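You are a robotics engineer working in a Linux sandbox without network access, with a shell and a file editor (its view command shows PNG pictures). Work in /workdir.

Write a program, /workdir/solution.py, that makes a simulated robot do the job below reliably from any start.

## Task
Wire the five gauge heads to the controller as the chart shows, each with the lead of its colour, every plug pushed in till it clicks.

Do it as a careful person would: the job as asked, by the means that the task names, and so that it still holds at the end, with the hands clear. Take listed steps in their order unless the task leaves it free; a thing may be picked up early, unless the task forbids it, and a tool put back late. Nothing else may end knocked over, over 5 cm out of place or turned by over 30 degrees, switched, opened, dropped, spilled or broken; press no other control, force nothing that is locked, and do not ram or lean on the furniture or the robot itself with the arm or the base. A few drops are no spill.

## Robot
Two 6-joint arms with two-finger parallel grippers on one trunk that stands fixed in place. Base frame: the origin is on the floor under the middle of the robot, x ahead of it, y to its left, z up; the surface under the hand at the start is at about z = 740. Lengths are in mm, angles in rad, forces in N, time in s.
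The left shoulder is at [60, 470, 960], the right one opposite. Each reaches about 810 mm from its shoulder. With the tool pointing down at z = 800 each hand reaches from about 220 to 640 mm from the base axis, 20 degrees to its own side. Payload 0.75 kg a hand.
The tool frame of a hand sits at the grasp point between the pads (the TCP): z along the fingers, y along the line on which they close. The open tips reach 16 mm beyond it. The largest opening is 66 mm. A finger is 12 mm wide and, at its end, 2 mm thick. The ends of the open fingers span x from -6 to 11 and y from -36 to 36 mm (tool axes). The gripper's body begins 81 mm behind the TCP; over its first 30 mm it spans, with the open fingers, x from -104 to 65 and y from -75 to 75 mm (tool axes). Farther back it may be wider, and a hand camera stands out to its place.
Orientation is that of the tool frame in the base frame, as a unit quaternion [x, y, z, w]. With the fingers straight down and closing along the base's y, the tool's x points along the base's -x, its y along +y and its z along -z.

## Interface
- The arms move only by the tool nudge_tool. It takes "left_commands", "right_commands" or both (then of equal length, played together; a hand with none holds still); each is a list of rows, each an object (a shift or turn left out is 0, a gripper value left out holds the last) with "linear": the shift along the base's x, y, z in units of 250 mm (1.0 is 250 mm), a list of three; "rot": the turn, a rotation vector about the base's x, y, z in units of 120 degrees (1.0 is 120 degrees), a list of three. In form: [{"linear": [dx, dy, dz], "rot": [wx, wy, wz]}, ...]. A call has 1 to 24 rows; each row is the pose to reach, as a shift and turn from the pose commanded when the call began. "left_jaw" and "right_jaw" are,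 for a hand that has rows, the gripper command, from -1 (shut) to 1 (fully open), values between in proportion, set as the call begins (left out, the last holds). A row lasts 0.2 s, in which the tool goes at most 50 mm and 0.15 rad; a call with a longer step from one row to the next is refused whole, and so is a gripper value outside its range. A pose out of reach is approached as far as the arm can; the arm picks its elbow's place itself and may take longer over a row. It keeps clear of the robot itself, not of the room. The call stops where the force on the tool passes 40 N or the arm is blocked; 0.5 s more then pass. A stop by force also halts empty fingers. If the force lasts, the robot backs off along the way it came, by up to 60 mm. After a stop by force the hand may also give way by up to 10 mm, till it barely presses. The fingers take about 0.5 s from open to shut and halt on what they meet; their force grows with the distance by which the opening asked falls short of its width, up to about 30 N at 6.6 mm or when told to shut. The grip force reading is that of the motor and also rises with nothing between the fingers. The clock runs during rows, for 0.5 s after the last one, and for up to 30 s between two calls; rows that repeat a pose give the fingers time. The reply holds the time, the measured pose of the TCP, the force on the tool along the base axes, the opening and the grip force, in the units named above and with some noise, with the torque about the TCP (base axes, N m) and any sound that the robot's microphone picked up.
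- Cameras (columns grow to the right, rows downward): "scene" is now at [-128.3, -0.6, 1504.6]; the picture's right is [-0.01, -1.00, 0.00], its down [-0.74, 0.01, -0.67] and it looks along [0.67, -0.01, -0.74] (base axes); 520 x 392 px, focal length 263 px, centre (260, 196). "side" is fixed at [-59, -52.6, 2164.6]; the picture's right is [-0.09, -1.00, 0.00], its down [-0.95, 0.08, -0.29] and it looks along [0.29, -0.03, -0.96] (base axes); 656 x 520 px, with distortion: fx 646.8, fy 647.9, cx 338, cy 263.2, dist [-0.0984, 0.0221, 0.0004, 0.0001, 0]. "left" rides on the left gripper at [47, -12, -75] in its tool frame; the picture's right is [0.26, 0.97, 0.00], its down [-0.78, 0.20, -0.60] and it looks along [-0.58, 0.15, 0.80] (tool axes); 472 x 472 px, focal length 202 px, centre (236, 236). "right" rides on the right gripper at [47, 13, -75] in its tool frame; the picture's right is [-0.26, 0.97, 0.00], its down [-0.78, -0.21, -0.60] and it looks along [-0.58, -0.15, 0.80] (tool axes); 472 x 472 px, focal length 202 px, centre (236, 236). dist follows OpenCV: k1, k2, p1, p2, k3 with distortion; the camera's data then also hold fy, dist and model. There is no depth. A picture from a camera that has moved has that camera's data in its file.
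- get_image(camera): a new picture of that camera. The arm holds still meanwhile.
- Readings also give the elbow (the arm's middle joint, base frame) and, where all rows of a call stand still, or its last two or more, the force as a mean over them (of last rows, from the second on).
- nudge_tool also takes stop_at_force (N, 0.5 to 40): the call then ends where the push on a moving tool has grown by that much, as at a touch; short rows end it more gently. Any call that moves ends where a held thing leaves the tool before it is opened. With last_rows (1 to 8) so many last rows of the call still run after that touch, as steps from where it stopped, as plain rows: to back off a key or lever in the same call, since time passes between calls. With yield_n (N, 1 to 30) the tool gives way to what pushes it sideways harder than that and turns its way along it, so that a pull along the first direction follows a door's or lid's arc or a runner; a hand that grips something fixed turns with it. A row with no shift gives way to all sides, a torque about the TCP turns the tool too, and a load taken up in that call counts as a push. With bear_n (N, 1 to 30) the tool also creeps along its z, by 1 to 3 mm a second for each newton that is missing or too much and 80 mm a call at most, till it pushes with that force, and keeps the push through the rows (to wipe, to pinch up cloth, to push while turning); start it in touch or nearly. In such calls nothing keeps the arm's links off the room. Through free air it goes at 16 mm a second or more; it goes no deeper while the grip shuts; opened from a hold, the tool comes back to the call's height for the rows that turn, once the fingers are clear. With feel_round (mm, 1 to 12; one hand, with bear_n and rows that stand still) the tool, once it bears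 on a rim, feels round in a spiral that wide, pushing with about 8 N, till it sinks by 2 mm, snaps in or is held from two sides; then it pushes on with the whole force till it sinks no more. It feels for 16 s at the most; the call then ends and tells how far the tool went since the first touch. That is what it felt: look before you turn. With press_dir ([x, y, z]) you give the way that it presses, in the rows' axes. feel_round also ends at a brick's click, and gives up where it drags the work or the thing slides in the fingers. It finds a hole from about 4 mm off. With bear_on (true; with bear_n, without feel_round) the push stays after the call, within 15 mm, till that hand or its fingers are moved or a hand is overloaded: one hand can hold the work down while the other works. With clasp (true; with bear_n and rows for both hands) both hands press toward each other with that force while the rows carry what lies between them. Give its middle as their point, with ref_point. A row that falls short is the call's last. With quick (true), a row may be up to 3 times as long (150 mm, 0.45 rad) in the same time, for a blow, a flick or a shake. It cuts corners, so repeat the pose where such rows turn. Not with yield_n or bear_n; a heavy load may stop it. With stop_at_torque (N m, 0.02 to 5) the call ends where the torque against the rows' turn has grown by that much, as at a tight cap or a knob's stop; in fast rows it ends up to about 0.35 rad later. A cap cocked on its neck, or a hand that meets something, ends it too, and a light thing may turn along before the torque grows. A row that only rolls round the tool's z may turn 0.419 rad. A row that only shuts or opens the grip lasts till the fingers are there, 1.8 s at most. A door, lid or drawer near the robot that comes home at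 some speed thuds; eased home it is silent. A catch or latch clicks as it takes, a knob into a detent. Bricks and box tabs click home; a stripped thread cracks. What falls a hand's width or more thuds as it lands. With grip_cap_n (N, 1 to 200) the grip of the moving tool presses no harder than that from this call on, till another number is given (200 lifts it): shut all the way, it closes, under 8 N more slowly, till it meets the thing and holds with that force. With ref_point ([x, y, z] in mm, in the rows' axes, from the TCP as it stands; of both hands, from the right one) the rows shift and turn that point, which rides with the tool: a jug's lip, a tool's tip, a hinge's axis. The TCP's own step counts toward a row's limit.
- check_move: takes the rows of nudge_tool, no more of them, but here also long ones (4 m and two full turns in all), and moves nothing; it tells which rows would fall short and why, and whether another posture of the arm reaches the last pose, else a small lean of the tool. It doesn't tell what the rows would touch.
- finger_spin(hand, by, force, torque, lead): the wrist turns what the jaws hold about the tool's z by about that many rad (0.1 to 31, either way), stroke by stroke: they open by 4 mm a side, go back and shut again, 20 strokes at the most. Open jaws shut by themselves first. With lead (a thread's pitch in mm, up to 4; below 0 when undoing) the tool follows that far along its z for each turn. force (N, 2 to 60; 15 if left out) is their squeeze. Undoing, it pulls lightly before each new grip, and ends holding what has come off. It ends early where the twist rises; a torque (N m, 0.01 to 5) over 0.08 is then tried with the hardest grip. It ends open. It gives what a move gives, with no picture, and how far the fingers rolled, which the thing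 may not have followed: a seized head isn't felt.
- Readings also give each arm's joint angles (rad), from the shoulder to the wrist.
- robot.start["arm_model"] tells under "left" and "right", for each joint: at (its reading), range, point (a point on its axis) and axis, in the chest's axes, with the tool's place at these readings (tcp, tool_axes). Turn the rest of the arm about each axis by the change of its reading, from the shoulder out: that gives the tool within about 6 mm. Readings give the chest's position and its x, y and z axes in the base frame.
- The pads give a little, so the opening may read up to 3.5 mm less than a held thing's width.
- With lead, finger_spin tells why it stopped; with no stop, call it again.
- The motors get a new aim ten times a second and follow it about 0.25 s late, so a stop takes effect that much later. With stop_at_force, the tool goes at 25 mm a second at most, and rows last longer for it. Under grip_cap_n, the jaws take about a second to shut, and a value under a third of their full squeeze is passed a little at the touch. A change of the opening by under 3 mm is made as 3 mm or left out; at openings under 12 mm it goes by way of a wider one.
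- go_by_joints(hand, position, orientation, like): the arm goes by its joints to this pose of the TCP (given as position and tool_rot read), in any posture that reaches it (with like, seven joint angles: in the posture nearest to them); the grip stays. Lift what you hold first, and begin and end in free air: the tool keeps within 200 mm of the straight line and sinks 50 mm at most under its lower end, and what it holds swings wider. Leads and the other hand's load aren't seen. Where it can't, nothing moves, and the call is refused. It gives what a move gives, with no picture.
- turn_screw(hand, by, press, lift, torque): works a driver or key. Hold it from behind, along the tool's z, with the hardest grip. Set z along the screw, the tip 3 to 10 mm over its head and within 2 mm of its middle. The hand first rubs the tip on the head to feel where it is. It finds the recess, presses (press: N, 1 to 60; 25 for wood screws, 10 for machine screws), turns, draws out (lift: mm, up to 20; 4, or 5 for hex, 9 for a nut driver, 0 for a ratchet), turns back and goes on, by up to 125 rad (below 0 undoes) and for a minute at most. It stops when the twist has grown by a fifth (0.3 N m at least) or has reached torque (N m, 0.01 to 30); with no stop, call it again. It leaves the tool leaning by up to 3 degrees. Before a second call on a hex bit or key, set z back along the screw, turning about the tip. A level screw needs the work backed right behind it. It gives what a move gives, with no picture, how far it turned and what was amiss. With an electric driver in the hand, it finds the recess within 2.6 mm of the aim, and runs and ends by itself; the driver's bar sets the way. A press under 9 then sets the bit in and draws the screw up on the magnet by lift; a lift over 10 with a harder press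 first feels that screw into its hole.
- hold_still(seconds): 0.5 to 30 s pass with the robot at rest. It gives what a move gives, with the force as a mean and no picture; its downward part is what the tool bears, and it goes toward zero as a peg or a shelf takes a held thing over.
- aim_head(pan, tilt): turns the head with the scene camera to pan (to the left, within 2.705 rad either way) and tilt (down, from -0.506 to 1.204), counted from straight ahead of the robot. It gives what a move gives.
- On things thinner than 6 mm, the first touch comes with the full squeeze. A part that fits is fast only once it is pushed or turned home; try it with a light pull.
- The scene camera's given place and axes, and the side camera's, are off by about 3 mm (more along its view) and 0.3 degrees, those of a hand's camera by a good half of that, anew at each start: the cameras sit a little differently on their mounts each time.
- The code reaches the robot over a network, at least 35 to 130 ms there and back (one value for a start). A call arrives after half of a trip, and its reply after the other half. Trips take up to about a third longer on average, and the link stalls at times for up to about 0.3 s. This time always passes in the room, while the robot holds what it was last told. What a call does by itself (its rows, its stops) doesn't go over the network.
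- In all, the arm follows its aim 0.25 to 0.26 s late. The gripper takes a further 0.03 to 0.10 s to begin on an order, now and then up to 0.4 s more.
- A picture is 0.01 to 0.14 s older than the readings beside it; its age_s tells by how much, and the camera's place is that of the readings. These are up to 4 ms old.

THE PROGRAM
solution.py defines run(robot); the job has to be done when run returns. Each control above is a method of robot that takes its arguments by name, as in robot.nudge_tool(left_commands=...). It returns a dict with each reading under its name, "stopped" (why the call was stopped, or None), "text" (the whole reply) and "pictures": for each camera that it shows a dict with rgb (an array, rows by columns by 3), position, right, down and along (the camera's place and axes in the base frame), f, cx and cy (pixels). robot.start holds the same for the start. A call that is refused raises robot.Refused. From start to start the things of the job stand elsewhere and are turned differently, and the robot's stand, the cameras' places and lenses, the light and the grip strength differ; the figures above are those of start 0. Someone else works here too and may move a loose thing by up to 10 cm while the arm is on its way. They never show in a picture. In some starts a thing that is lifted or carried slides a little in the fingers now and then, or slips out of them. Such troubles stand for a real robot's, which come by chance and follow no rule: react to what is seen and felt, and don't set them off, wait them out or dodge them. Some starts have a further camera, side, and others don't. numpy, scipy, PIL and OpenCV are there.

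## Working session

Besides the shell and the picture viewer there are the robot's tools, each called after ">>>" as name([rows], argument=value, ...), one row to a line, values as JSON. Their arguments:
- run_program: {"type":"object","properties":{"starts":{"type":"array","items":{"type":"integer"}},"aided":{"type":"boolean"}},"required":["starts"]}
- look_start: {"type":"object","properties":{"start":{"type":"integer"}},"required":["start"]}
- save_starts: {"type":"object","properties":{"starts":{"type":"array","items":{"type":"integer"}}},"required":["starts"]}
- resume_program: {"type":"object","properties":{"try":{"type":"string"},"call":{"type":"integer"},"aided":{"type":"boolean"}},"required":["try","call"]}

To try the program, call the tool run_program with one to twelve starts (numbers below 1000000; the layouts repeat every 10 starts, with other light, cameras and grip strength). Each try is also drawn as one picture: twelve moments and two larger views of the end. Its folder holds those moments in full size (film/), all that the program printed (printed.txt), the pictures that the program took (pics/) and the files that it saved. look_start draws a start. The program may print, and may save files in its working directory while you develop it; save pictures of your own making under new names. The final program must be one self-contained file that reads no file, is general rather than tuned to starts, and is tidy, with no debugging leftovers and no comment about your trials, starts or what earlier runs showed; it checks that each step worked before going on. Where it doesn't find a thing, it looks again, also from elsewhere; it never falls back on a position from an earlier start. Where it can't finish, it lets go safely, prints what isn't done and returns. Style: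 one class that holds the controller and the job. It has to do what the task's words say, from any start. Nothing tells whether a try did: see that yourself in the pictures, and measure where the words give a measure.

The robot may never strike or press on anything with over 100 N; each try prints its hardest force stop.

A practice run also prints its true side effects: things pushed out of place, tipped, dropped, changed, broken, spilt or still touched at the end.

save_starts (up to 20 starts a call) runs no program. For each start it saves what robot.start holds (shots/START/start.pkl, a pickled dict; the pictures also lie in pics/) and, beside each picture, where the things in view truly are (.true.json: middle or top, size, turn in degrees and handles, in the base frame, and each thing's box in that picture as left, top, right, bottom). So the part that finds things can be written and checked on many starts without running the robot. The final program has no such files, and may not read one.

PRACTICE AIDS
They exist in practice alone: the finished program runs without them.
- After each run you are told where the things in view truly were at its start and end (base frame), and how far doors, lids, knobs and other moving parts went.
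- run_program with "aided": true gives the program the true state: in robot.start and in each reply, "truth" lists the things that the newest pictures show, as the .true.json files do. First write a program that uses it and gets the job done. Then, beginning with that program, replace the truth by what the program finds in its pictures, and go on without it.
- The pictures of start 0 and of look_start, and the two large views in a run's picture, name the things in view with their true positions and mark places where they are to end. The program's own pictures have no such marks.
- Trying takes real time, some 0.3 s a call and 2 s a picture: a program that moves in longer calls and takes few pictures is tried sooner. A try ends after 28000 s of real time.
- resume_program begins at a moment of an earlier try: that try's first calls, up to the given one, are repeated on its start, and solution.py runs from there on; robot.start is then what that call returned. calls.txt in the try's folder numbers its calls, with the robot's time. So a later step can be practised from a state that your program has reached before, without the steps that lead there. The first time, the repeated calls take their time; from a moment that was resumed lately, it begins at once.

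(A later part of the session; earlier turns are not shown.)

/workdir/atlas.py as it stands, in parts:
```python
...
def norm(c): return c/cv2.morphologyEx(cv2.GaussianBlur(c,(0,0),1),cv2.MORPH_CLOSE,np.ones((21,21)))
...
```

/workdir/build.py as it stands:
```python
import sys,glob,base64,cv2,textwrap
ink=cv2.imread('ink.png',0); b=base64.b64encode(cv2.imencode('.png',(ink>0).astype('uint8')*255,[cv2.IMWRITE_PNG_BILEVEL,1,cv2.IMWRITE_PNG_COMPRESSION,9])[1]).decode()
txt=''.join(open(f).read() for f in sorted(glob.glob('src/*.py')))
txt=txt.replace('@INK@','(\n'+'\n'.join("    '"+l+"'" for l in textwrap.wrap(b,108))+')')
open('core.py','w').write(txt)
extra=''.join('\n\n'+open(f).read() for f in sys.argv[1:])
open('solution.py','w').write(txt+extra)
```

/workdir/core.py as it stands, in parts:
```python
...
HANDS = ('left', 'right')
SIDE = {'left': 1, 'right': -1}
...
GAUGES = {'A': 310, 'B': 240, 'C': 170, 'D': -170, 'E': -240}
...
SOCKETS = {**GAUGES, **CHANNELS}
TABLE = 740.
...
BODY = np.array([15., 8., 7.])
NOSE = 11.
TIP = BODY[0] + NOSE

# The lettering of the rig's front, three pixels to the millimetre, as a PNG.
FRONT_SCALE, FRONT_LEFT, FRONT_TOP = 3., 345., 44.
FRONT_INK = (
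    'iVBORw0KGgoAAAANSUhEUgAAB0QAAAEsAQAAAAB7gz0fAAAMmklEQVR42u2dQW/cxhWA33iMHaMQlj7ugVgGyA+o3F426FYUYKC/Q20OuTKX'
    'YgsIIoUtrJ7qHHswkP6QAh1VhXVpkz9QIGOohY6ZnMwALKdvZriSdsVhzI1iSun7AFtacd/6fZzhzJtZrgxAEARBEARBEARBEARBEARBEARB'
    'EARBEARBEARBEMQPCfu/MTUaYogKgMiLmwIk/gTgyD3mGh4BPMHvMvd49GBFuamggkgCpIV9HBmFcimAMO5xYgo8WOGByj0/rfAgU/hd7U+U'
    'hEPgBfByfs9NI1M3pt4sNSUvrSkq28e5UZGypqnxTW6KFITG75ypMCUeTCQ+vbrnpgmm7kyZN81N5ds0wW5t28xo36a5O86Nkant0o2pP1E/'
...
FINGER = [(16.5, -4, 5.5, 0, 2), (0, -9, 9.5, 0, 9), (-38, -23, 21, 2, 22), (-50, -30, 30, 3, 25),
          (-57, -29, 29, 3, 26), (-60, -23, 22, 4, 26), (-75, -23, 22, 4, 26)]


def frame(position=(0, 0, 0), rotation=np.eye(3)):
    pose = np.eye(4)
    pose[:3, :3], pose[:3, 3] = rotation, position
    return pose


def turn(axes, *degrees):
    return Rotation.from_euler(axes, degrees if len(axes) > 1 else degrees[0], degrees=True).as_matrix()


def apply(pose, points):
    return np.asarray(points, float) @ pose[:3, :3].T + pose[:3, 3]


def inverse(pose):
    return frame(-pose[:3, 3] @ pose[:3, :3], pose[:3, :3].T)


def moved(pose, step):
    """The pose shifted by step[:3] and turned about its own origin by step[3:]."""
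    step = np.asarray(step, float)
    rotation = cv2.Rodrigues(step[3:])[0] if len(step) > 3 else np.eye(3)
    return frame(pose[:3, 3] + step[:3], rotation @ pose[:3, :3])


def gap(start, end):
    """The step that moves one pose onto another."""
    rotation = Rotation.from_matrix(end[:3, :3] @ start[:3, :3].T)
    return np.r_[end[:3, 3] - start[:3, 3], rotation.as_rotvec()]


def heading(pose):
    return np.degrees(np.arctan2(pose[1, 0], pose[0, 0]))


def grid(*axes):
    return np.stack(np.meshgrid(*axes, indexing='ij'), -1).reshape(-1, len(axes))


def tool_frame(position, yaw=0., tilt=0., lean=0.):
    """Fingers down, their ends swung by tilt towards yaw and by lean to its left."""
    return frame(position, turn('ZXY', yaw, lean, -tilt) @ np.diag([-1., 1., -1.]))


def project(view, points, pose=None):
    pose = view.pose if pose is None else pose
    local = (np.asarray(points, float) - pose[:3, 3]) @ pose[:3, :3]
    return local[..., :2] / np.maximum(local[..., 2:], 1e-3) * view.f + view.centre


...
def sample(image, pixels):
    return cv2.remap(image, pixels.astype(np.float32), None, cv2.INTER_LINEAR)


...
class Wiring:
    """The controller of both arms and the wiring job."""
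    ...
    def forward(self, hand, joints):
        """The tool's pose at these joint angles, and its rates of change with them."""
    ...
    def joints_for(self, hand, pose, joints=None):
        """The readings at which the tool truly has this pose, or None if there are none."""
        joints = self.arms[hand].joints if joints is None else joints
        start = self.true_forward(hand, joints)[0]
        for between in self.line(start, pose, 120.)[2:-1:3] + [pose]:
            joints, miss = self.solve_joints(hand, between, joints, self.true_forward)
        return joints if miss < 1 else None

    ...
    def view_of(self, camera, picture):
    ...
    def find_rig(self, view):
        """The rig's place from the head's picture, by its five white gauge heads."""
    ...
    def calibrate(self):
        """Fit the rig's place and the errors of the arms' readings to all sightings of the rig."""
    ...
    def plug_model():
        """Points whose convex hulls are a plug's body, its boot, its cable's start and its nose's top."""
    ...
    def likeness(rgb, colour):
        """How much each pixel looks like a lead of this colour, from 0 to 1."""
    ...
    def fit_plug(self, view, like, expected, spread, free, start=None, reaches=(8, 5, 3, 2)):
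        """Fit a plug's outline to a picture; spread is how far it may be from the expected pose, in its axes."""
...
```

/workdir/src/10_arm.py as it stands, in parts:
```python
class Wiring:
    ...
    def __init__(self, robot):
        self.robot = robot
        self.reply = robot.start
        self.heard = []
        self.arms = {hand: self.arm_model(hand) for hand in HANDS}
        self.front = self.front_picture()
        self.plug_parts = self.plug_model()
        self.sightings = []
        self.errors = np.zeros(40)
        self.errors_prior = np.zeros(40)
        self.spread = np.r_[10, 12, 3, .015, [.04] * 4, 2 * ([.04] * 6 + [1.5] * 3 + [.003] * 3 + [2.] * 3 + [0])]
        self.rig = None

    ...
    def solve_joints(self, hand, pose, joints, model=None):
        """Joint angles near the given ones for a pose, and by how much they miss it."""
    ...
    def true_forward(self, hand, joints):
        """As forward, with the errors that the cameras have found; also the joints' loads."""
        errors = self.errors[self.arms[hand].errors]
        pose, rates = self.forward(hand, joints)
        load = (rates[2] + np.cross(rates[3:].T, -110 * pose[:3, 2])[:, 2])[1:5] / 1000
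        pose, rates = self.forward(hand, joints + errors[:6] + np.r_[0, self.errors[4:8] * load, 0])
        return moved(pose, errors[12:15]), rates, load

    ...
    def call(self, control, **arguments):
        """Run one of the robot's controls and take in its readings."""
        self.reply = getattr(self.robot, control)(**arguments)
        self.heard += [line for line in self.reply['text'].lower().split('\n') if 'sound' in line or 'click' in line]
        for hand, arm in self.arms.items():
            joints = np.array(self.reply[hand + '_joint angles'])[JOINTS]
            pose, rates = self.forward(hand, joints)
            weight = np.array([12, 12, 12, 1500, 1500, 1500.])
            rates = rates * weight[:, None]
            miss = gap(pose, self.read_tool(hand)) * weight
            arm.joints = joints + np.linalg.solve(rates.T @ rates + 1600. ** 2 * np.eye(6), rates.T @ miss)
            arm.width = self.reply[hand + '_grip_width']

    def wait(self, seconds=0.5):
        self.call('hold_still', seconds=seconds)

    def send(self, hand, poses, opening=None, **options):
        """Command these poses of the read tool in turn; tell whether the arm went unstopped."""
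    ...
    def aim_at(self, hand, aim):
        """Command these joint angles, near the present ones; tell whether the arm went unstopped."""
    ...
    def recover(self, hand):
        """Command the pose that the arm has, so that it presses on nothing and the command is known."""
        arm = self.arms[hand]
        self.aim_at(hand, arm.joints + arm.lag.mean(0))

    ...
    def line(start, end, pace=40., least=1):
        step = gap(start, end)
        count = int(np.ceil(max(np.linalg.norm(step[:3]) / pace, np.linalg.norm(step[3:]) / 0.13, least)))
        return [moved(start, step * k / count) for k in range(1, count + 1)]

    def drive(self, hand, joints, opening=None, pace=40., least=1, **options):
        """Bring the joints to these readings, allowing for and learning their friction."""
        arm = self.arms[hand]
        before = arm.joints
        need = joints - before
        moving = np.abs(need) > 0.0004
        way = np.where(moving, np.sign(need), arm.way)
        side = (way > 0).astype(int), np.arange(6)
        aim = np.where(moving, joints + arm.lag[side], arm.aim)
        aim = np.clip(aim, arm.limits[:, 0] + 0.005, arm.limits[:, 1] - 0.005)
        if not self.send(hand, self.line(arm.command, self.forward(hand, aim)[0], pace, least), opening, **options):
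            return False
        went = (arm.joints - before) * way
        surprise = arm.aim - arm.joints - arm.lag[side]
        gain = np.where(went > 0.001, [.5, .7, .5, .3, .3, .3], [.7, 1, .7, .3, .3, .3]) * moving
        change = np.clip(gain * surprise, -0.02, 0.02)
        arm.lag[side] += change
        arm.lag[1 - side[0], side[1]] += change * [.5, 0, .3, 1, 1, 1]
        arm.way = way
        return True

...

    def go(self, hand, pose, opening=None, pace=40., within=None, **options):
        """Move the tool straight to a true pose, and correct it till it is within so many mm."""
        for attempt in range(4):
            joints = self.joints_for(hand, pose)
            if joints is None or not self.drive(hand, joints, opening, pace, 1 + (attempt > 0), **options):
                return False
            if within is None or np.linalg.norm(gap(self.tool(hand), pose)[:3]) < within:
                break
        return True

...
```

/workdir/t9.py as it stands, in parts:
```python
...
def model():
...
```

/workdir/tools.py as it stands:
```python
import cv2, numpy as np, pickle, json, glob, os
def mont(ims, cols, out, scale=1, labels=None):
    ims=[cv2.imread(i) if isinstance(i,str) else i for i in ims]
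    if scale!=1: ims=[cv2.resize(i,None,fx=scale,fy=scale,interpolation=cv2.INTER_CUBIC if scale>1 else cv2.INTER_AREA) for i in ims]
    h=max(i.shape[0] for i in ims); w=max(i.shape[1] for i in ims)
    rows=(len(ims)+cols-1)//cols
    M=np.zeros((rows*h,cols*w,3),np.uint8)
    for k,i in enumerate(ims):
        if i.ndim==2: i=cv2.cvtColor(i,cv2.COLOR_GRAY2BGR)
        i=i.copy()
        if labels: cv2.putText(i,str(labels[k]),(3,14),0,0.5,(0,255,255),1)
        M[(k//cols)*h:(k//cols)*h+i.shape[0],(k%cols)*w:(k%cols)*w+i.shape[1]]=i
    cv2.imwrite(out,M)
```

```bash
cd /workdir; cat > t20.py <<'E'
from tools import *
from core import *
np.set_printoptions(precision=2,suppress=True,linewidth=200)
class R: pass
r=R(); r.start=pickle.load(open('shots/0/start.pkl','rb')); w=Wiring(r)
h='left'
for y in(-20,0,60,130,200,280,355,400):
  for tilt in(20,28,35,42):
    T=tool_frame([498-16.5*np.sin(np.radians(tilt)),y,794+16.5*np.cos(np.radians(tilt))],0,tilt)
    q=w.joints_for(h,T)
    if q is None: print(y,tilt,None); continue
    J=w.forward(h,q)[1]; Ji=np.linalg.inv(J)
    print(y,tilt,'q',q,'dq/dx',Ji[:,0]*1000,'dq/dz',Ji[:3,2]*1000, 'dxyz/dq2',J[:3,1]/1000,'dq3',J[:3,2]/1000)
E
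python t20.py
```

```text
-20 20 None
-20 28 q [ 0.97  1.15  0.58 -0.43  1.17  1.09] dq/dx [-1.39  4.95 -9.91  1.22  3.93 -3.63] dq/dz [-0.   -1.32 -0.73] dxyz/dq2 [-0.09  0.12 -0.65] dq3 [-0.13  0.18 -0.35]
-20 35 q [ 1.    1.08  0.76 -0.6   1.03  1.24] dq/dx [-1.45  3.2  -6.43  1.4   1.89 -3.46] dq/dz [-0.   -1.6  -0.23] dxyz/dq2 [-0.08  0.13 -0.64] dq3 [-0.13  0.2  -0.35]
-20 42 q [ 1.03  1.05  0.88 -0.78  0.95  1.41] dq/dx [-1.5   2.51 -5.09  1.48  0.84 -3.45] dq/dz [-0.   -1.8   0.09] dxyz/dq2 [-0.08  0.13 -0.64] dq3 [-0.13  0.22 -0.35]
0 20 q [ 0.91  1.13  0.56 -0.29  1.24  0.98] dq/dx [ -1.33   5.56 -11.1    0.81   4.94  -3.  ] dq/dz [-0.   -1.11 -1.13] dxyz/dq2 [-0.09  0.12 -0.64] dq3 [-0.14  0.18 -0.34]
0 28 q [ 0.95  1.03  0.8  -0.45  1.06  1.12] dq/dx [-1.41  3.25 -6.48  1.12  2.31 -3.03] dq/dz [-0.   -1.49 -0.48] dxyz/dq2 [-0.09  0.12 -0.63] dq3 [-0.15  0.21 -0.34]
0 35 q [ 0.98  0.99  0.93 -0.63  0.95  1.28] dq/dx [-1.47  2.54 -5.1   1.36  1.27 -3.22] dq/dz [-0.   -1.68 -0.18] dxyz/dq2 [-0.08  0.13 -0.63] dq3 [-0.15  0.22 -0.35]
0 42 q [ 1.01  0.97  1.03 -0.82  0.89  1.47] dq/dx [-1.53  2.13 -4.32  1.44  0.48 -3.3 ] dq/dz [-0.   -1.84  0.08] dxyz/dq2 [-0.08  0.13 -0.62] dq3 [-0.14  0.23 -0.34]
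60 20 q [ 0.84  0.88  1.06 -0.31  0.99  0.99] dq/dx [-1.36  2.65 -5.2   0.82  2.04 -2.39] dq/dz [-0.   -1.55 -0.53] dxyz/dq2 [-0.1   0.11 -0.59] dq3 [-0.2   0.22 -0.32]
60 28 q [ 0.88  0.83  1.2  -0.5   0.85  1.17] dq/dx [-1.46  2.2  -4.35  1.26  1.25 -2.89] dq/dz [-0.   -1.72 -0.32] dxyz/dq2 [-0.1   0.12 -0.59] dq3 [-0.2   0.24 -0.33]
60 35 q [ 0.92  0.81  1.3  -0.71  0.77  1.37] dq/dx [-1.54  1.92 -3.84  1.54  0.59 -3.24] dq/dz [-0.   -1.87 -0.14] dxyz/dq2 [-0.09  0.12 -0.59] dq3 [-0.19  0.25 -0.33]
60 42 q [ 0.95  0.8   1.37 -0.95  0.73  1.61] dq/dx [-1.61  1.7  -3.46  1.54 -0.05 -3.3 ] dq/dz [-0.   -2.01  0.06] dxyz/dq2 [-0.09  0.13 -0.58] dq3 [-0.19  0.26 -0.32]
130 20 q [ 0.75  0.71  1.4  -0.33  0.81  0.95] dq/dx [-1.37  2.21 -4.25  1.01  1.56 -2.46] dq/dz [-0.   -1.78 -0.43] dxyz/dq2 [-0.11  0.1  -0.55] dq3 [-0.25  0.23 -0.31]
130 28 q [ 0.79  0.67  1.51 -0.56  0.68  1.18] dq/dx [-1.49  1.94 -3.79  1.64  0.92 -3.2 ] dq/dz [-0.   -1.95 -0.28] dxyz/dq2 [-0.11  0.11 -0.54] dq3 [-0.25  0.25 -0.31]
130 35 q [ 0.82  0.66  1.6  -0.82  0.61  1.45] dq/dx [-1.59  1.74 -3.47  2.01  0.27 -3.67] dq/dz [-0.   -2.1  -0.12] dxyz/dq2 [-0.1   0.11 -0.54] dq3 [-0.24  0.26 -0.31]
130 42 q [ 0.86  0.66  1.67 -1.13  0.6   1.76] dq/dx [-1.69  1.56 -3.21  1.82 -0.4  -3.6 ] dq/dz [-0.   -2.25  0.06] dxyz/dq2 [-0.1   0.12 -0.54] dq3 [-0.23  0.27 -0.31]
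200 20 q [ 0.64  0.58  1.64 -0.33  0.67  0.87] dq/dx [-1.31  2.11 -4.    1.25  1.44 -2.61] dq/dz [-0.   -1.99 -0.41] dxyz/dq2 [-0.12  0.09 -0.51] dq3 [-0.3   0.22 -0.29]
200 28 q [ 0.68  0.55  1.75 -0.61  0.53  1.16] dq/dx [-1.45  1.9  -3.67  2.25  0.82 -3.74] dq/dz [-0.   -2.18 -0.27] dxyz/dq2 [-0.12  0.09 -0.5 ] dq3 [-0.29  0.24 -0.3 ]
200 35 q [ 0.71  0.54  1.83 -0.97  0.47  1.52] dq/dx [-1.57  1.73 -3.43  2.84  0.07 -4.45] dq/dz [-0.   -2.35 -0.12] dxyz/dq2 [-0.12  0.1  -0.5 ] dq3 [-0.29  0.25 -0.3 ]
200 42 q [ 0.74  0.55  1.9  -1.36  0.48  1.93] dq/dx [-1.7   1.55 -3.23  2.26 -0.71 -4.03] dq/dz [-0.   -2.54  0.06] dxyz/dq2 [-0.11  0.1  -0.5 ] dq3 [-0.28  0.26 -0.29]
280 20 q [ 0.48  0.47  1.84 -0.31  0.54  0.73] dq/dx [-1.13  2.14 -3.98  1.5   1.49 -2.64] dq/dz [-0.   -2.22 -0.41] dxyz/dq2 [-0.13  0.07 -0.47] dq3 [-0.35  0.18 -0.28]
280 28 q [ 0.51  0.44  1.95 -0.65  0.39  1.08] dq/dx [-1.27  1.97 -3.73  3.37  0.87 -4.65] dq/dz [-0.   -2.44 -0.28] dxyz/dq2 [-0.13  0.07 -0.47] dq3 [-0.35  0.19 -0.29]
280 35 q [ 0.54  0.44  2.04 -1.18  0.33  1.62] dq/dx [-1.41  1.8  -3.55  4.65 -0.13 -6.07] dq/dz [-0.   -2.66 -0.13] dxyz/dq2 [-0.13  0.08 -0.47] dq3 [-0.34  0.21 -0.28]
280 42 q [ 0.57  0.45  2.11 -1.72  0.38  2.18] dq/dx [-1.56  1.61 -3.39  2.83 -1.12 -4.43] dq/dz [-0.   -2.89  0.06] dxyz/dq2 [-0.13  0.08 -0.46] dq3 [-0.33  0.22 -0.28]
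355 20 q [ 0.31  0.4   1.97 -0.24  0.45  0.5 ] dq/dx [-0.79  2.22 -4.05  1.44  1.65 -2.23] dq/dz [-0.   -2.39 -0.41] dxyz/dq2 [-0.14  0.05 -0.45] dq3 [-0.38  0.12 -0.27]
355 28 q [ 0.33  0.38  2.08 -0.61  0.27  0.89] dq/dx [-0.91  2.06 -3.85  4.78  1.14 -5.68] dq/dz [-0.   -2.66 -0.28] dxyz/dq2 [-0.14  0.05 -0.44] dq3 [-0.39  0.13 -0.28]
355 35 q [ 0.35  0.37  2.17 -1.46  0.2   1.74] dq/dx [-1.03  1.89 -3.72  8.44 -0.37 -9.47] dq/dz [-0.   -2.92 -0.13] dxyz/dq2 [-0.14  0.05 -0.44] dq3 [-0.39  0.14 -0.28]
355 42 q [ 0.37  0.38  2.24 -2.19  0.31  2.5 ] dq/dx [-1.16  1.69 -3.6   2.86 -1.58 -4.05] dq/dz [-0.   -3.2   0.06] dxyz/dq2 [-0.14  0.06 -0.44] dq3 [-0.38  0.15 -0.27]
400 20 q [ 0.19  0.38  2.01 -0.16  0.41  0.33] dq/dx [-0.51  2.26 -4.09  1.08  1.75 -1.59] dq/dz [-0.   -2.47 -0.42] dxyz/dq2 [-0.15  0.03 -0.44] dq3 [-0.4   0.08 -0.27]
400 28 q [ 0.2   0.35  2.13 -0.48  0.21  0.65] dq/dx [-0.59  2.11 -3.92  5.05  1.44 -5.64] dq/dz [-0.   -2.75 -0.29] dxyz/dq2 [-0.15  0.03 -0.44] dq3 [-0.4   0.08 -0.28]
400 35 q [ 0.22  0.34  2.22 -1.72  0.13  1.9 ] dq/dx [ -0.68   1.94  -3.8   13.46  -0.65 -14.14] dq/dz [-0.01 -3.04 -0.14] dxyz/dq2 [-0.15  0.03 -0.43] dq3 [-0.4   0.09 -0.28]
400 42 q [ 0.23  0.36  2.3  -2.54  0.28  2.73] dq/dx [-0.77  1.72 -3.7   2.19 -1.84 -2.99] dq/dz [-0.   -3.35  0.06] dxyz/dq2 [-0.15  0.04 -0.43] dq3 [-0.4   0.1  -0.27]
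```

```bash
cd /workdir; python - <<'E'
import re
p='src/00_head.py'; s=open(p).read()
s=s.replace("""TIP = BODY[0] + NOSE
""","""TIP = BODY[0] + NOSE
COLOURS = ('red', 'blue', 'yellow', 'green', 'white')
SPAN = 490.  # the farthest that a lead's plugs are taken apart
# What a hand must not touch: boxes in the rig's frame (from, to), and the robot's own front edge (x, z).
RIG_BOXES = [((0, -114, -55), (90, 114, 40)), ((0, -290, -55), (60, 360, -28)), ((65, -335, -55), (200, 405, 45)),
             ((160, -500, -55), (400, 600, 280))] + [((0, y - 23, -55), (70, y + 23, 31)) for y in GAUGES.values()]
LEDGE = (177., 834.)
""")
s=s.replace("""          (-57, -29, 29, 3, 26), (-60, -23, 22, 4, 26), (-75, -23, 22, 4, 26)]
""","""          (-57, -29, 29, 3, 26), (-60, -23, 22, 4, 26), (-75, -23, 22, 4, 26)]
# The rest of the hand as boxes in the tool's frame: the rail, two cameras and the wrist.
HAND_BOXES = [((-25, -76, -96), (20, 76, -73)), ((40, -30, -90), (65, 30, -68)), ((-110, -28, -140), (-50, 28, -97)),
              ((-35, -35, -200), (35, 35, -96))]
# The left hand's places for looking over the table (x, y, z, yaw, tilt); the first is also where it waits.
LOOKOUTS = [(390, 410, 940, -15, -22), (385, 130, 935, -15, -18), (455, 140, 905, -15, 0), (450, 400, 905, -15, 0)]
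SPARE_LOOKOUTS = [(x, y, 865, yaw, tilt) for x, yaw, tilt in ((290, 20, -5), (370, -40, 0), (420, 10, 15))
                  for y in (500, 350, 200, 50)]
# The map of the table: mm to a cell, and the cells' places.
CELL = 2.
MAP_X, MAP_Y = np.arange(170, 620, CELL), np.arange(-700, 660, CELL)
""")
s=s.replace("""        self.plug_parts = self.plug_model()
""","""        self.plug_parts = self.plug_model()
        self.hull, self.hull_side = self.hand_model()
        self.cover = {colour: np.zeros((len(MAP_X), len(MAP_Y)), np.float32) for colour in COLOURS}
        self.loose = []
        self.seated = {}
""") if False else s
open(p,'w').write(s)
p='src/10_arm.py'; s=open(p).read()
s=s.replace("""        self.plug_parts = self.plug_model()
""","""        self.plug_parts = self.plug_model()
        self.hull, self.hull_side = self.hand_model()
        self.cover = {colour: np.zeros((len(MAP_X), len(MAP_Y)), np.float32) for colour in COLOURS}
        self.loose = []
        self.seated = {}
""")
s=s.replace("self.heard = []","self.clicks = 0")
s=s.replace("""        self.heard += [line for line in self.reply['text'].lower().split('\\n') if 'sound' in line or 'click' in line]
""","""        self.clicks += any(word in str(self.reply.get('heard')) for word in ('snap', 'click'))
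""")
s=s.replace("""    def drive(self, hand, joints, opening=None, pace=40., least=1, **options):
""","""    def swing(self, hand, start, end, hop, pace, model):
        \"\"\"Poses along a straight way of the joints, lifted by hop in the middle.\"\"\"
        def poses(count):
            return [moved(model(hand, start + (end - start) * share)[0], [0, 0, hop * np.sin(np.pi * share)])
                    for share in np.linspace(0, 1, count + 1)]

        trial = poses(20)
        steps = np.array([gap(*pair) for pair in zip(trial, trial[1:])])
        rows = max(np.linalg.norm(steps[:, :3], axis=1).max() / pace, np.linalg.norm(steps[:, 3:], axis=1).max() / 0.13)
        return poses(int(20 * rows) + 1)[1:]

    def drive(self, hand, joints, opening=None, pace=40., least=1, hop=None):
""")
s=s.replace("""        if not self.send(hand, self.line(arm.command, self.forward(hand, aim)[0], pace, least), opening, **options):
            return False
""","""        if hop is None:
            path = self.line(arm.command, self.forward(hand, aim)[0], pace, least)
        else:
            path = self.swing(hand, arm.aim, aim, hop, pace, self.forward)
        if not self.send(hand, path, opening):
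            return False
""")
s=s.replace("within=None, **options):","within=None):").replace("1 + (attempt > 0), **options)","1 + (attempt > 0))")
open(p,'w').write(s)
E
cat > src/30_plan.py <<'E'

    # ------------------------------------------------------------- the planning

    @staticmethod
    def hand_model():
        """Points on the shut hand in the tool's frame, and which way each goes as it opens."""
        rings = np.array(FINGER)
        points = []
        for z in np.r_[16.5, np.arange(10, -76, -6)]:
            x_from, x_to, inner, outer = (np.interp(-z, -rings[:, 0], rings[:, k]) for k in range(1, 5))
            points += [(x, side * y, z, side) for x in (x_from, (x_from + x_to) / 2, x_to) for y in (inner, outer)
                       for side in (1, -1)]
        for low, high in HAND_BOXES:
            box = grid(*[np.linspace(a, b, int((b - a) / 13) + 2) for a, b in zip(low, high)])
            points += [(*p, 0) for p in box[((box == low) | (box == high)).sum(1) > 1]]
        points = np.array(points)
        return points[:, :3], points[:, 3]

    def hand_points(self, pose, opening):
        return apply(pose, self.hull + np.outer(self.hull_side, [0, opening / 2, 0]))

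    def obstacles(self):
        plugs = [((-42, SOCKETS[name] - 8, -7), (0, SOCKETS[name] + 8, 7)) for name in self.seated]
        return np.array(RIG_BOXES + plugs, float)

    def clearance(self, pose, opening):
        """How far the hand is from the rig, the seated plugs and the robot's own front."""
        points = self.hand_points(pose, opening)
        ledge = np.hypot(*np.maximum(points[:, ::2] - LEDGE, 0).T).min()
        local, boxes = apply(inverse(self.rig), points)[:, None], self.obstacles()
        outside = np.maximum(np.maximum(boxes[:, 0] - local, local - boxes[:, 1]), 0)
        return min(ledge, np.sqrt((outside ** 2).sum(2).min()))

    def wrist_offset(self, hand, pose):
        """Where the wrist is from the shoulder."""
        arm = self.arms[hand]
        return pose[:3, 3] - np.linalg.norm(arm.tool[:3, 3] - arm.points[4]) * pose[:3, 2] - arm.points[1]

    def posture(self, hand, pose, bend=0.2):
        """Joint readings for a true pose, elbow up and wrist bent down by bend at least, or None."""
        arm = self.arms[hand]
        wrist = self.wrist_offset(hand, pose)
        if np.linalg.norm(wrist) > 596:
            return None
        bearing = np.arctan2(wrist[1], wrist[0])
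        roll = (np.arctan2(-pose[0, 1], pose[1, 1]) - bearing + np.pi) % (2 * np.pi) - np.pi
        guess = np.array([bearing * np.sign(arm.axes[0, 2]), 0.5, 1.6, 0, 1., roll * np.sign(arm.axes[5, 2])])
        joints, miss = self.solve_joints(hand, pose, guess, self.true_forward)
        room = np.minimum(joints - arm.limits[:, 0], arm.limits[:, 1] - joints).min()
        return joints if miss < 1 and room > 0.07 and joints[4] > bend and abs(joints[3]) < 2.2 else None

    def strain(self, hand, pose):
        """A cost that grows as the arm nears the end of its reach."""
        return max(0, np.linalg.norm(self.wrist_offset(hand, pose)) - 555) / 12

    def socket(self, name, rig=None):
        return (self.rig if rig is None else rig) @ frame([0, SOCKETS[name], 0])

    def socket_hand(self, name):
        return 'left' if self.socket(name)[1, 3] > 0 else 'right'

    def can_insert(self, hand, held, name):
        """Whether this hand, holding a plug so, can take it into this socket."""
        if hand != self.socket_hand(name) or not 12 < np.degrees(np.arctan2(held[2, 0], -held[2, 2])) < 50:
            return False
        seat = self.socket(name) @ frame([-BODY[0], 0, 0]) @ inverse(held)
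        return (abs(held[1, 1]) > 0.99 and self.clearance(seat, 16) > 3.5
                and all(self.posture(hand, moved(seat, [x, 0, z]), 0.3) is not None for x, z in ((0, 0), (-65, 25))))

    def grasp_of(self, tilt, lean=0, along=4, high=0, flip=0):
        """A way to take a plug off the table: the tool's pose and its way up, in the plug's frame."""
        pose = tool_frame([0, 0, 0], 180 * flip, tilt, lean)
        opening = 25 if lean else 28
        lowest = self.hand_points(pose, opening)[:, 2].min()
        pose[:3, 3] = np.r_[[along, 0] - 16.5 * pose[:2, 2], (1.8 if lean else 2.8) + high - BODY[2] - lowest]
        away = turn('ZX', 180 * flip, lean)[:, 2]
        return SimpleNamespace(pose=pose, away=away, opening=opening, kind=(along, high), tilt=tilt, lean=lean)

    def grasp_room(self, plug, grasp):
        return min(self.clearance(plug @ moved(grasp.pose, up * grasp.away), opening)
                   for up, opening in ((0, grasp.opening), (18, grasp.opening), (42, 44), (90, 44)))

    def covered(self, colours, plug, points):
        """How much of these points round a plug lies on leads of these colours."""
        cells = (apply(plug, points)[None, :, 1::-1] - [MAP_Y[0], MAP_X[0]]) / CELL
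        return np.max([sample(self.cover[colour], cells)[0] for colour in colours], 0).mean()

    def choose_grasp(self, plug, name, failed):
        """The best hand and grasp for a loose plug: one that serves for the socket, else one to move it by."""
        others = [colour for colour in COLOURS if colour != plug.colour]
        crowding = {along: self.covered(others, plug.pose, grid(along + np.arange(-7, 7, 2), [-15, -12, -9, 9, 12, 15], [0]))
                    for along in (4, -3, -9, 10)}
        best_tilt = 35 if abs(self.socket(name)[1, 3]) < 190 else 28 if abs(self.socket(name)[1, 3]) < 290 else 21
        options = []
        for tilt, lean, flip in grid([35, 28, 21, 10, 0], [0, 7, -7, 14, -14, 21, -21, 28, -28], [0, 1]):
            room = self.grasp_room(plug.pose, self.grasp_of(tilt, lean, flip=flip))
            for along, high in ((4, 0), (4, 3), (-3, 0), (-3, 3), (-9, 1), (10, 1)) if room > 3 else ():
                cost = (0.25 * abs(lean) + 0.6 * max(0, 12 - room) + 0.6 * high + 0.2 * abs(along - 4) + 2 * flip
                        + (25 - 4 * high) * crowding[along] + 6 * failed.count((along, high)))
                grasp = (tilt, lean, along, high, flip)
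                if tilt > 20 and abs(lean) < 10 and abs(along) < 5 and not flip:
                    options.append((cost + 0.12 * abs(tilt - best_tilt), True, self.socket_hand(name), grasp))
                options += [(cost + 7 + 0.05 * abs(tilt - 10), False, hand, grasp) for hand in HANDS]
        best = None
        for cost, direct, hand, grasp in sorted(options):
            if best is not None and cost >= best.cost:
                break
            grasp = self.grasp_of(*grasp)
            poses = [plug.pose @ moved(grasp.pose, up * grasp.away) for up in (0, 90)]
            cost += self.strain(hand, poses[0])
            if ((best is None or cost < best.cost) and all(self.posture(hand, pose) is not None for pose in poses)
                    and self.grasp_room(plug.pose, grasp) > 3
                    and (not direct or self.can_insert(hand, inverse(grasp.pose), name))):
                best = SimpleNamespace(cost=cost, direct=direct, hand=hand, **vars(grasp))
        return best

    def choose_place(self, hand, colour, held, name):
        """A clear place for the held plug, from which the socket's hand can take it well."""
        now, taker = self.tool(hand) @ held, self.socket_hand(name)
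        anchors = [self.socket(other)[:3, 3] for other in self.seated if self.seated[other] == colour]
        others = [other for other in COLOURS if other != colour]
        footprint = grid(np.arange(-25, 30, 6), np.arange(-18, 19, 4), [0])
        grasp, options = self.grasp_of(35), []
        for yaw in range(-90, 91, 30):
            rotation = turn('z', yaw)
            for x, y in grid(np.arange(270, self.rig[0, 3] - 95, 10), np.arange(-440, 441, 20)):
                place = frame([x, y, TABLE + BODY[2]], rotation)
                cost = (np.hypot(x - now[0, 3], y - now[1, 3]) / 70 + abs(yaw - 0.6 * heading(now)) / 45
                        + self.strain(hand, place @ inverse(held)) + self.strain(taker, place @ grasp.pose))
                if cost < 14 and all(np.linalg.norm(place[:3, 3] - anchor) < SPAN - 40 for anchor in anchors):
                    options.append((cost + 25 * self.covered(others, place, footprint) + 0.3 * self.covered([colour], place, footprint), place))
        for _, place in sorted(options, key=lambda option: option[0]):
            poses = [(hand, place @ inverse(held)), (taker, place @ grasp.pose)]
            if all(self.clearance(pose, 30) > 22 and self.posture(who, pose) is not None
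                   and self.posture(who, moved(pose, [0, 0, 90])) is not None for who, pose in poses):
                return place
        return None
E
cat > src/40_job.py <<'E'

    # ---------------------------------------------------------------- the moves

    def lookout(self, hand, place):
        x, y, z, yaw, tilt = place
        return tool_frame([x, SIDE[hand] * y, z], SIDE[hand] * yaw, tilt)

    def rise(self, hand, opening=None):
        """Bring a hand straight up, clear of the leads and the rig."""
        for _ in range(3):
            tool = self.tool(hand)
            if tool[2, 3] > 815 or self.go(hand, moved(tool, [0, 0, 845 - tool[2, 3]]), opening, 25):
                break

    def travel(self, hand, pose, opening=None, pace=40., alone=True):
        """Swing a hand to a raised pose, over whatever stands between, with the other hand out of its way."""
        other = HANDS[1 - HANDS.index(hand)]
        if alone and SIDE[other] * self.tool(other)[1, 3] < 385:
            self.park(other)
        arm, joints = self.arms[hand], self.posture(hand, pose, 0.1)
        if joints is None:
            return False
        ends = (self.tool(hand), pose)
        room = min(18, *(self.clearance(end, arm.width) for end in ends)) - 3
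        floor = min(840, *(end[2, 3] for end in ends)) - 8
        for hop in (0, 25, 50, 90):
            if all(self.clearance(between, arm.width) >= room and between[2, 3] >= floor
                   for between in self.swing(hand, arm.joints, joints, hop, 20, self.true_forward)):
                break
        return self.drive(hand, joints, opening, pace, hop=hop)

    def park(self, hand):
        self.rise(hand)
        return any(self.travel(hand, self.lookout(hand, LOOKOUTS[0]), 66, alone=False) for _ in range(2))

    def holding(self, hand):
        return 11 < self.arms[hand].width < 21

    def examine(self, view, plug):
        """The pose of a plug on the table from a close picture, or None if it isn't there."""
        like, best = self.likeness(view.rgb, plug.colour), None
        for shift in ((0, 0), (0, 7), (0, -7), (9, 0), (-9, 0)):
            fit = self.fit_plug(view, like, plug.pose, [10, 10, 4, .08, .08, .2], view.free,
                                plug.pose @ frame([*shift, 0]), (14, 8, 5, 3, 2))
            if fit is not None and (best is None or fit.quality > best.quality):
                best = fit
            if best is not None and best.quality > 0.7:
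                break
        view.fit = best
        if best is None or best.quality < 0.4:
            return None
        height = best.pose[2, 3] - TABLE - BODY[2]
        return frame([*best.pose[:2, 3], TABLE + BODY[2] + (height if height > 2.5 else 0)], turn('z', heading(best.pose)))

    def fit_held(self, view, colour, held):
        """Where the plug sits in the hand, from that hand's picture, or None if it doesn't show."""
        free = 1 - cv2.dilate(view.fingers[-SIDE[view.camera]], np.ones((5, 5)))
        like, expected, best = self.likeness(view.rgb, colour), view.tool @ held, None
        for along, pitch in ((0, 0), (5, 0), (-5, 0), (0, 12), (0, -12)):
            fit = self.fit_plug(view, like, expected, [5, 1.5, 4, .04, .15, .03], free,
                                expected @ frame([along, 0, 0], turn('y', pitch)))
            if fit is not None and (best is None or fit.quality > best.quality):
                best = fit
            if best is not None and best.quality > 0.72:
                break
        view.fit = best
        return inverse(view.tool) @ best.pose if best is not None and best.quality > 0.4 else None

    def pick(self, plug, grasp):
        """Take a plug off the table. Gives its pose in the tool's frame, or None with the hand empty."""
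        hand = grasp.hand

        def above(pose, up):
            return pose @ moved(grasp.pose, up * grasp.away)

        if not (self.travel(hand, above(plug.pose, 90), 44) and self.go(hand, above(plug.pose, 42), pace=25)):
            return None
        pose = self.examine(self.look(hand), plug)
        if (pose is not None and self.grasp_room(pose, grasp) > 1.5
                and self.go(hand, above(pose, 17), grasp.opening, 12, within=2.5)
                and self.go(hand, above(pose, 0), pace=6, within=1.2)):
            held = inverse(self.tool(hand)) @ pose
            held = moved(held, [0, -held[1, 3], 0, 0, 0, 0])
            self.grip(hand, 0)
            if self.holding(hand):
                if self.go(hand, above(pose, 80), pace=20) and self.holding(hand):
                    level = inverse(self.grasp_of(grasp.tilt).pose)[:3, :3] @ turn('z', 180 * (held[1, 1] < 0))
                    held = frame(held[:3, 3], level)
                    seen = self.fit_held(self.look(hand), plug.colour, held)
                    return held if seen is None else seen
                self.go(hand, above(pose, 3), pace=20)
            self.grip(hand, grasp.opening)
        self.go(hand, above(plug.pose if pose is None else pose, 90), pace=25)
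        return None

    def lay_down(self, hand, held, place):
        """Put the held plug on the table and let go."""
        pose = place @ inverse(held)
        pose[2, 3] += max(1, TABLE + 2.5 - self.hand_points(pose, 28)[:, 2].min())
        if self.travel(hand, moved(pose, [0, 0, 65]), pace=25):
            self.go(hand, moved(pose, [0, 0, 12]), pace=20)
            self.go(hand, pose, pace=6, within=2)
        self.grip(hand, 30)
        self.rise(hand)

    def tip_error(self, hand, held, socket):
        """Where the plug's nose is, in the socket's frame."""
        return apply(inverse(socket) @ self.tool(hand) @ held, [TIP, 0, 0])

    def push_home(self, hand, held, socket, offset):
        """From just before a socket, lead the nose in and push with a growing force till it clicks."""
        arm, clicks = self.arms[hand], self.clicks

        def joints_at(depth, y=offset[0], z=offset[1]):
            return self.joints_for(hand, socket @ frame([depth - TIP, y, z]) @ inverse(held))

        # A steady run-in keeps every joint on one side of its friction, so that the lag can be learned.
        way = (joints_at(0) > joints_at(-20)).astype(int)
        if not self.drive(hand, joints_at(-21), pace=4):
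            return False
        lag = np.where((arm.way > 0) == way, arm.aim - arm.joints, arm.lag[way, np.arange(6)])
        for depth in (-17, -13.5, -10.5, -8, -6, -4.8, -4, -3.4):
            if not self.aim_at(hand, joints_at(depth) + lag):
                return False
            lag += 0.65 * (arm.aim - arm.joints - lag)
            tip = self.tip_error(hand, held, socket)
            if depth > -7 and np.abs(tip[1:] - offset).max() < 0.6:
                break
        # A force along the socket's axis bends each joint by its share; commanding that keeps the hand on line.
        tool, rates, _ = self.true_forward(hand, arm.joints)
        lever = apply(tool @ held, [TIP, 0, 0]) - tool[:3, 3]
        bend = (rates[:3].T + np.cross(rates[3:].T, lever)) @ socket[:3, 0] / STIFFNESS
        force, depth = 0, tip[0]
        for step in range(22):
            target = joints_at(min(depth, 9.5) + (4 if depth < -3 else 2.5), *offset * (depth < 1))
            if not self.aim_at(hand, target + lag + force * bend):
                break
            before, depth = depth, self.tip_error(hand, held, socket)[0]
            if not self.holding(hand) or self.clicks > clicks and depth - before < 0.8:
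                break
            if depth - before < 0.8 and step:
                force += 5
            if force > (10 if depth < 0.5 else 20 if depth < 3.5 else 40):
                break
        return self.clicks > clicks

    def insert(self, hand, colour, held, name):
        """Take the held plug into a socket. Gives None once it has clicked, else how it is held now."""
        socket = self.socket(name)

        def before(depth, up):
            return socket @ frame([depth - TIP, 0, up]) @ inverse(held)

        if not self.travel(hand, before(-55, 30), pace=25):
            return held
        for offset in np.array(OFFSETS):
            for depth, up in ((-38, 24), (-31, 4)):
                if not (self.go(hand, before(depth, up), pace=12, within=3) and self.holding(hand)):
                    return held
                view = self.look(hand)
                rig = self.sight_rig(view)
                if rig is not None or up > 10:
                    socket = self.socket(name, rig)
                seen = self.fit_held(view, colour, held)
                held = held if seen is None else seen
                if not self.can_insert(hand, held, name):
                    return held
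            clicked = self.push_home(hand, held, socket, offset)
            self.recover(hand)
            if clicked:
                self.grip(hand, 27)
                self.go(hand, moved(self.tool(hand), [-14, 0, 42]), pace=12)
                return None
            self.go(hand, moved(self.tool(hand), -(self.tip_error(hand, held, socket)[0] + 22) * socket[:3, 0]), pace=5)
        return held

    # ------------------------------------------------------------------ the job

    def learn_rig(self):
        """Find the rig with the head's camera, then learn both arms' errors from close pictures of it."""
        for hand in HANDS:
            self.recover(hand)
            self.go(hand, tool_frame([330, 430 * SIDE[hand], 950], 0, 10))
        found = self.find_rig(self.look('scene'))
        self.errors[:4] = self.errors_prior[:4] = found
        self.calibrate()
        for hand in HANDS:
            side = SIDE[hand]
            far = side * self.rig[1, 3] + (240 if side > 0 else 200)
            for x, y, z, yaw, tilt in [(-110, far / 2 + 15, 880, 0, 20), (-90, far, 860, 0, 22), (-60, far - 40, 830, -30, 35),
                                       (-60, 60, 830, 30, 35), (-50, 20, 825, 0, 40), (-80, far - 80, 850, 60, 15)]:
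                if self.travel(hand, self.lookout(hand, (self.rig[0, 3] + x, y, z, yaw, tilt))):
                    self.sight_rig(self.look(hand))

    def next_plug(self, colour, sockets):
        """Which of a lead's loose plugs goes next, and into which socket."""
        plugs = sorted(self.find_plugs(colour, len(sockets)), key=lambda plug: heading(plug.pose))
        sockets = sorted(sockets, key=SOCKETS.get)
        if len(plugs) < len(sockets):
            pairs = [(plug, min(sockets, key=lambda name: abs(self.socket(name)[1, 3] - plug.pose[1, 3]))) for plug in plugs]
        else:
            pairs = list(zip(plugs, sockets))
        options = []
        for plug, name in pairs:
            grasp = self.choose_grasp(plug, name, self.failed[colour])
            drag = max([np.linalg.norm(other.pose[:3, 3] - self.socket(name)[:3, 3]) - SPAN - 20
                        for other in plugs if other is not plug] + [0])
            if grasp is not None:
                options.append((grasp.cost + drag / 15, plug, name, grasp))
        return min(options, key=lambda option: option[0])[1:] if options else None

    def wire(self, colour, sockets):
        """Plug both ends of one lead in."""
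        for _ in range(14):
            empty = [name for name in sockets if name not in self.seated]
            choice = self.next_plug(colour, empty) if empty else None
            if choice is None:
                return
            plug, name, grasp = choice
            hand = grasp.hand
            if not grasp.direct:
                self.look_over(hand, LOOKOUTS[1])
            held = self.pick(plug, grasp)
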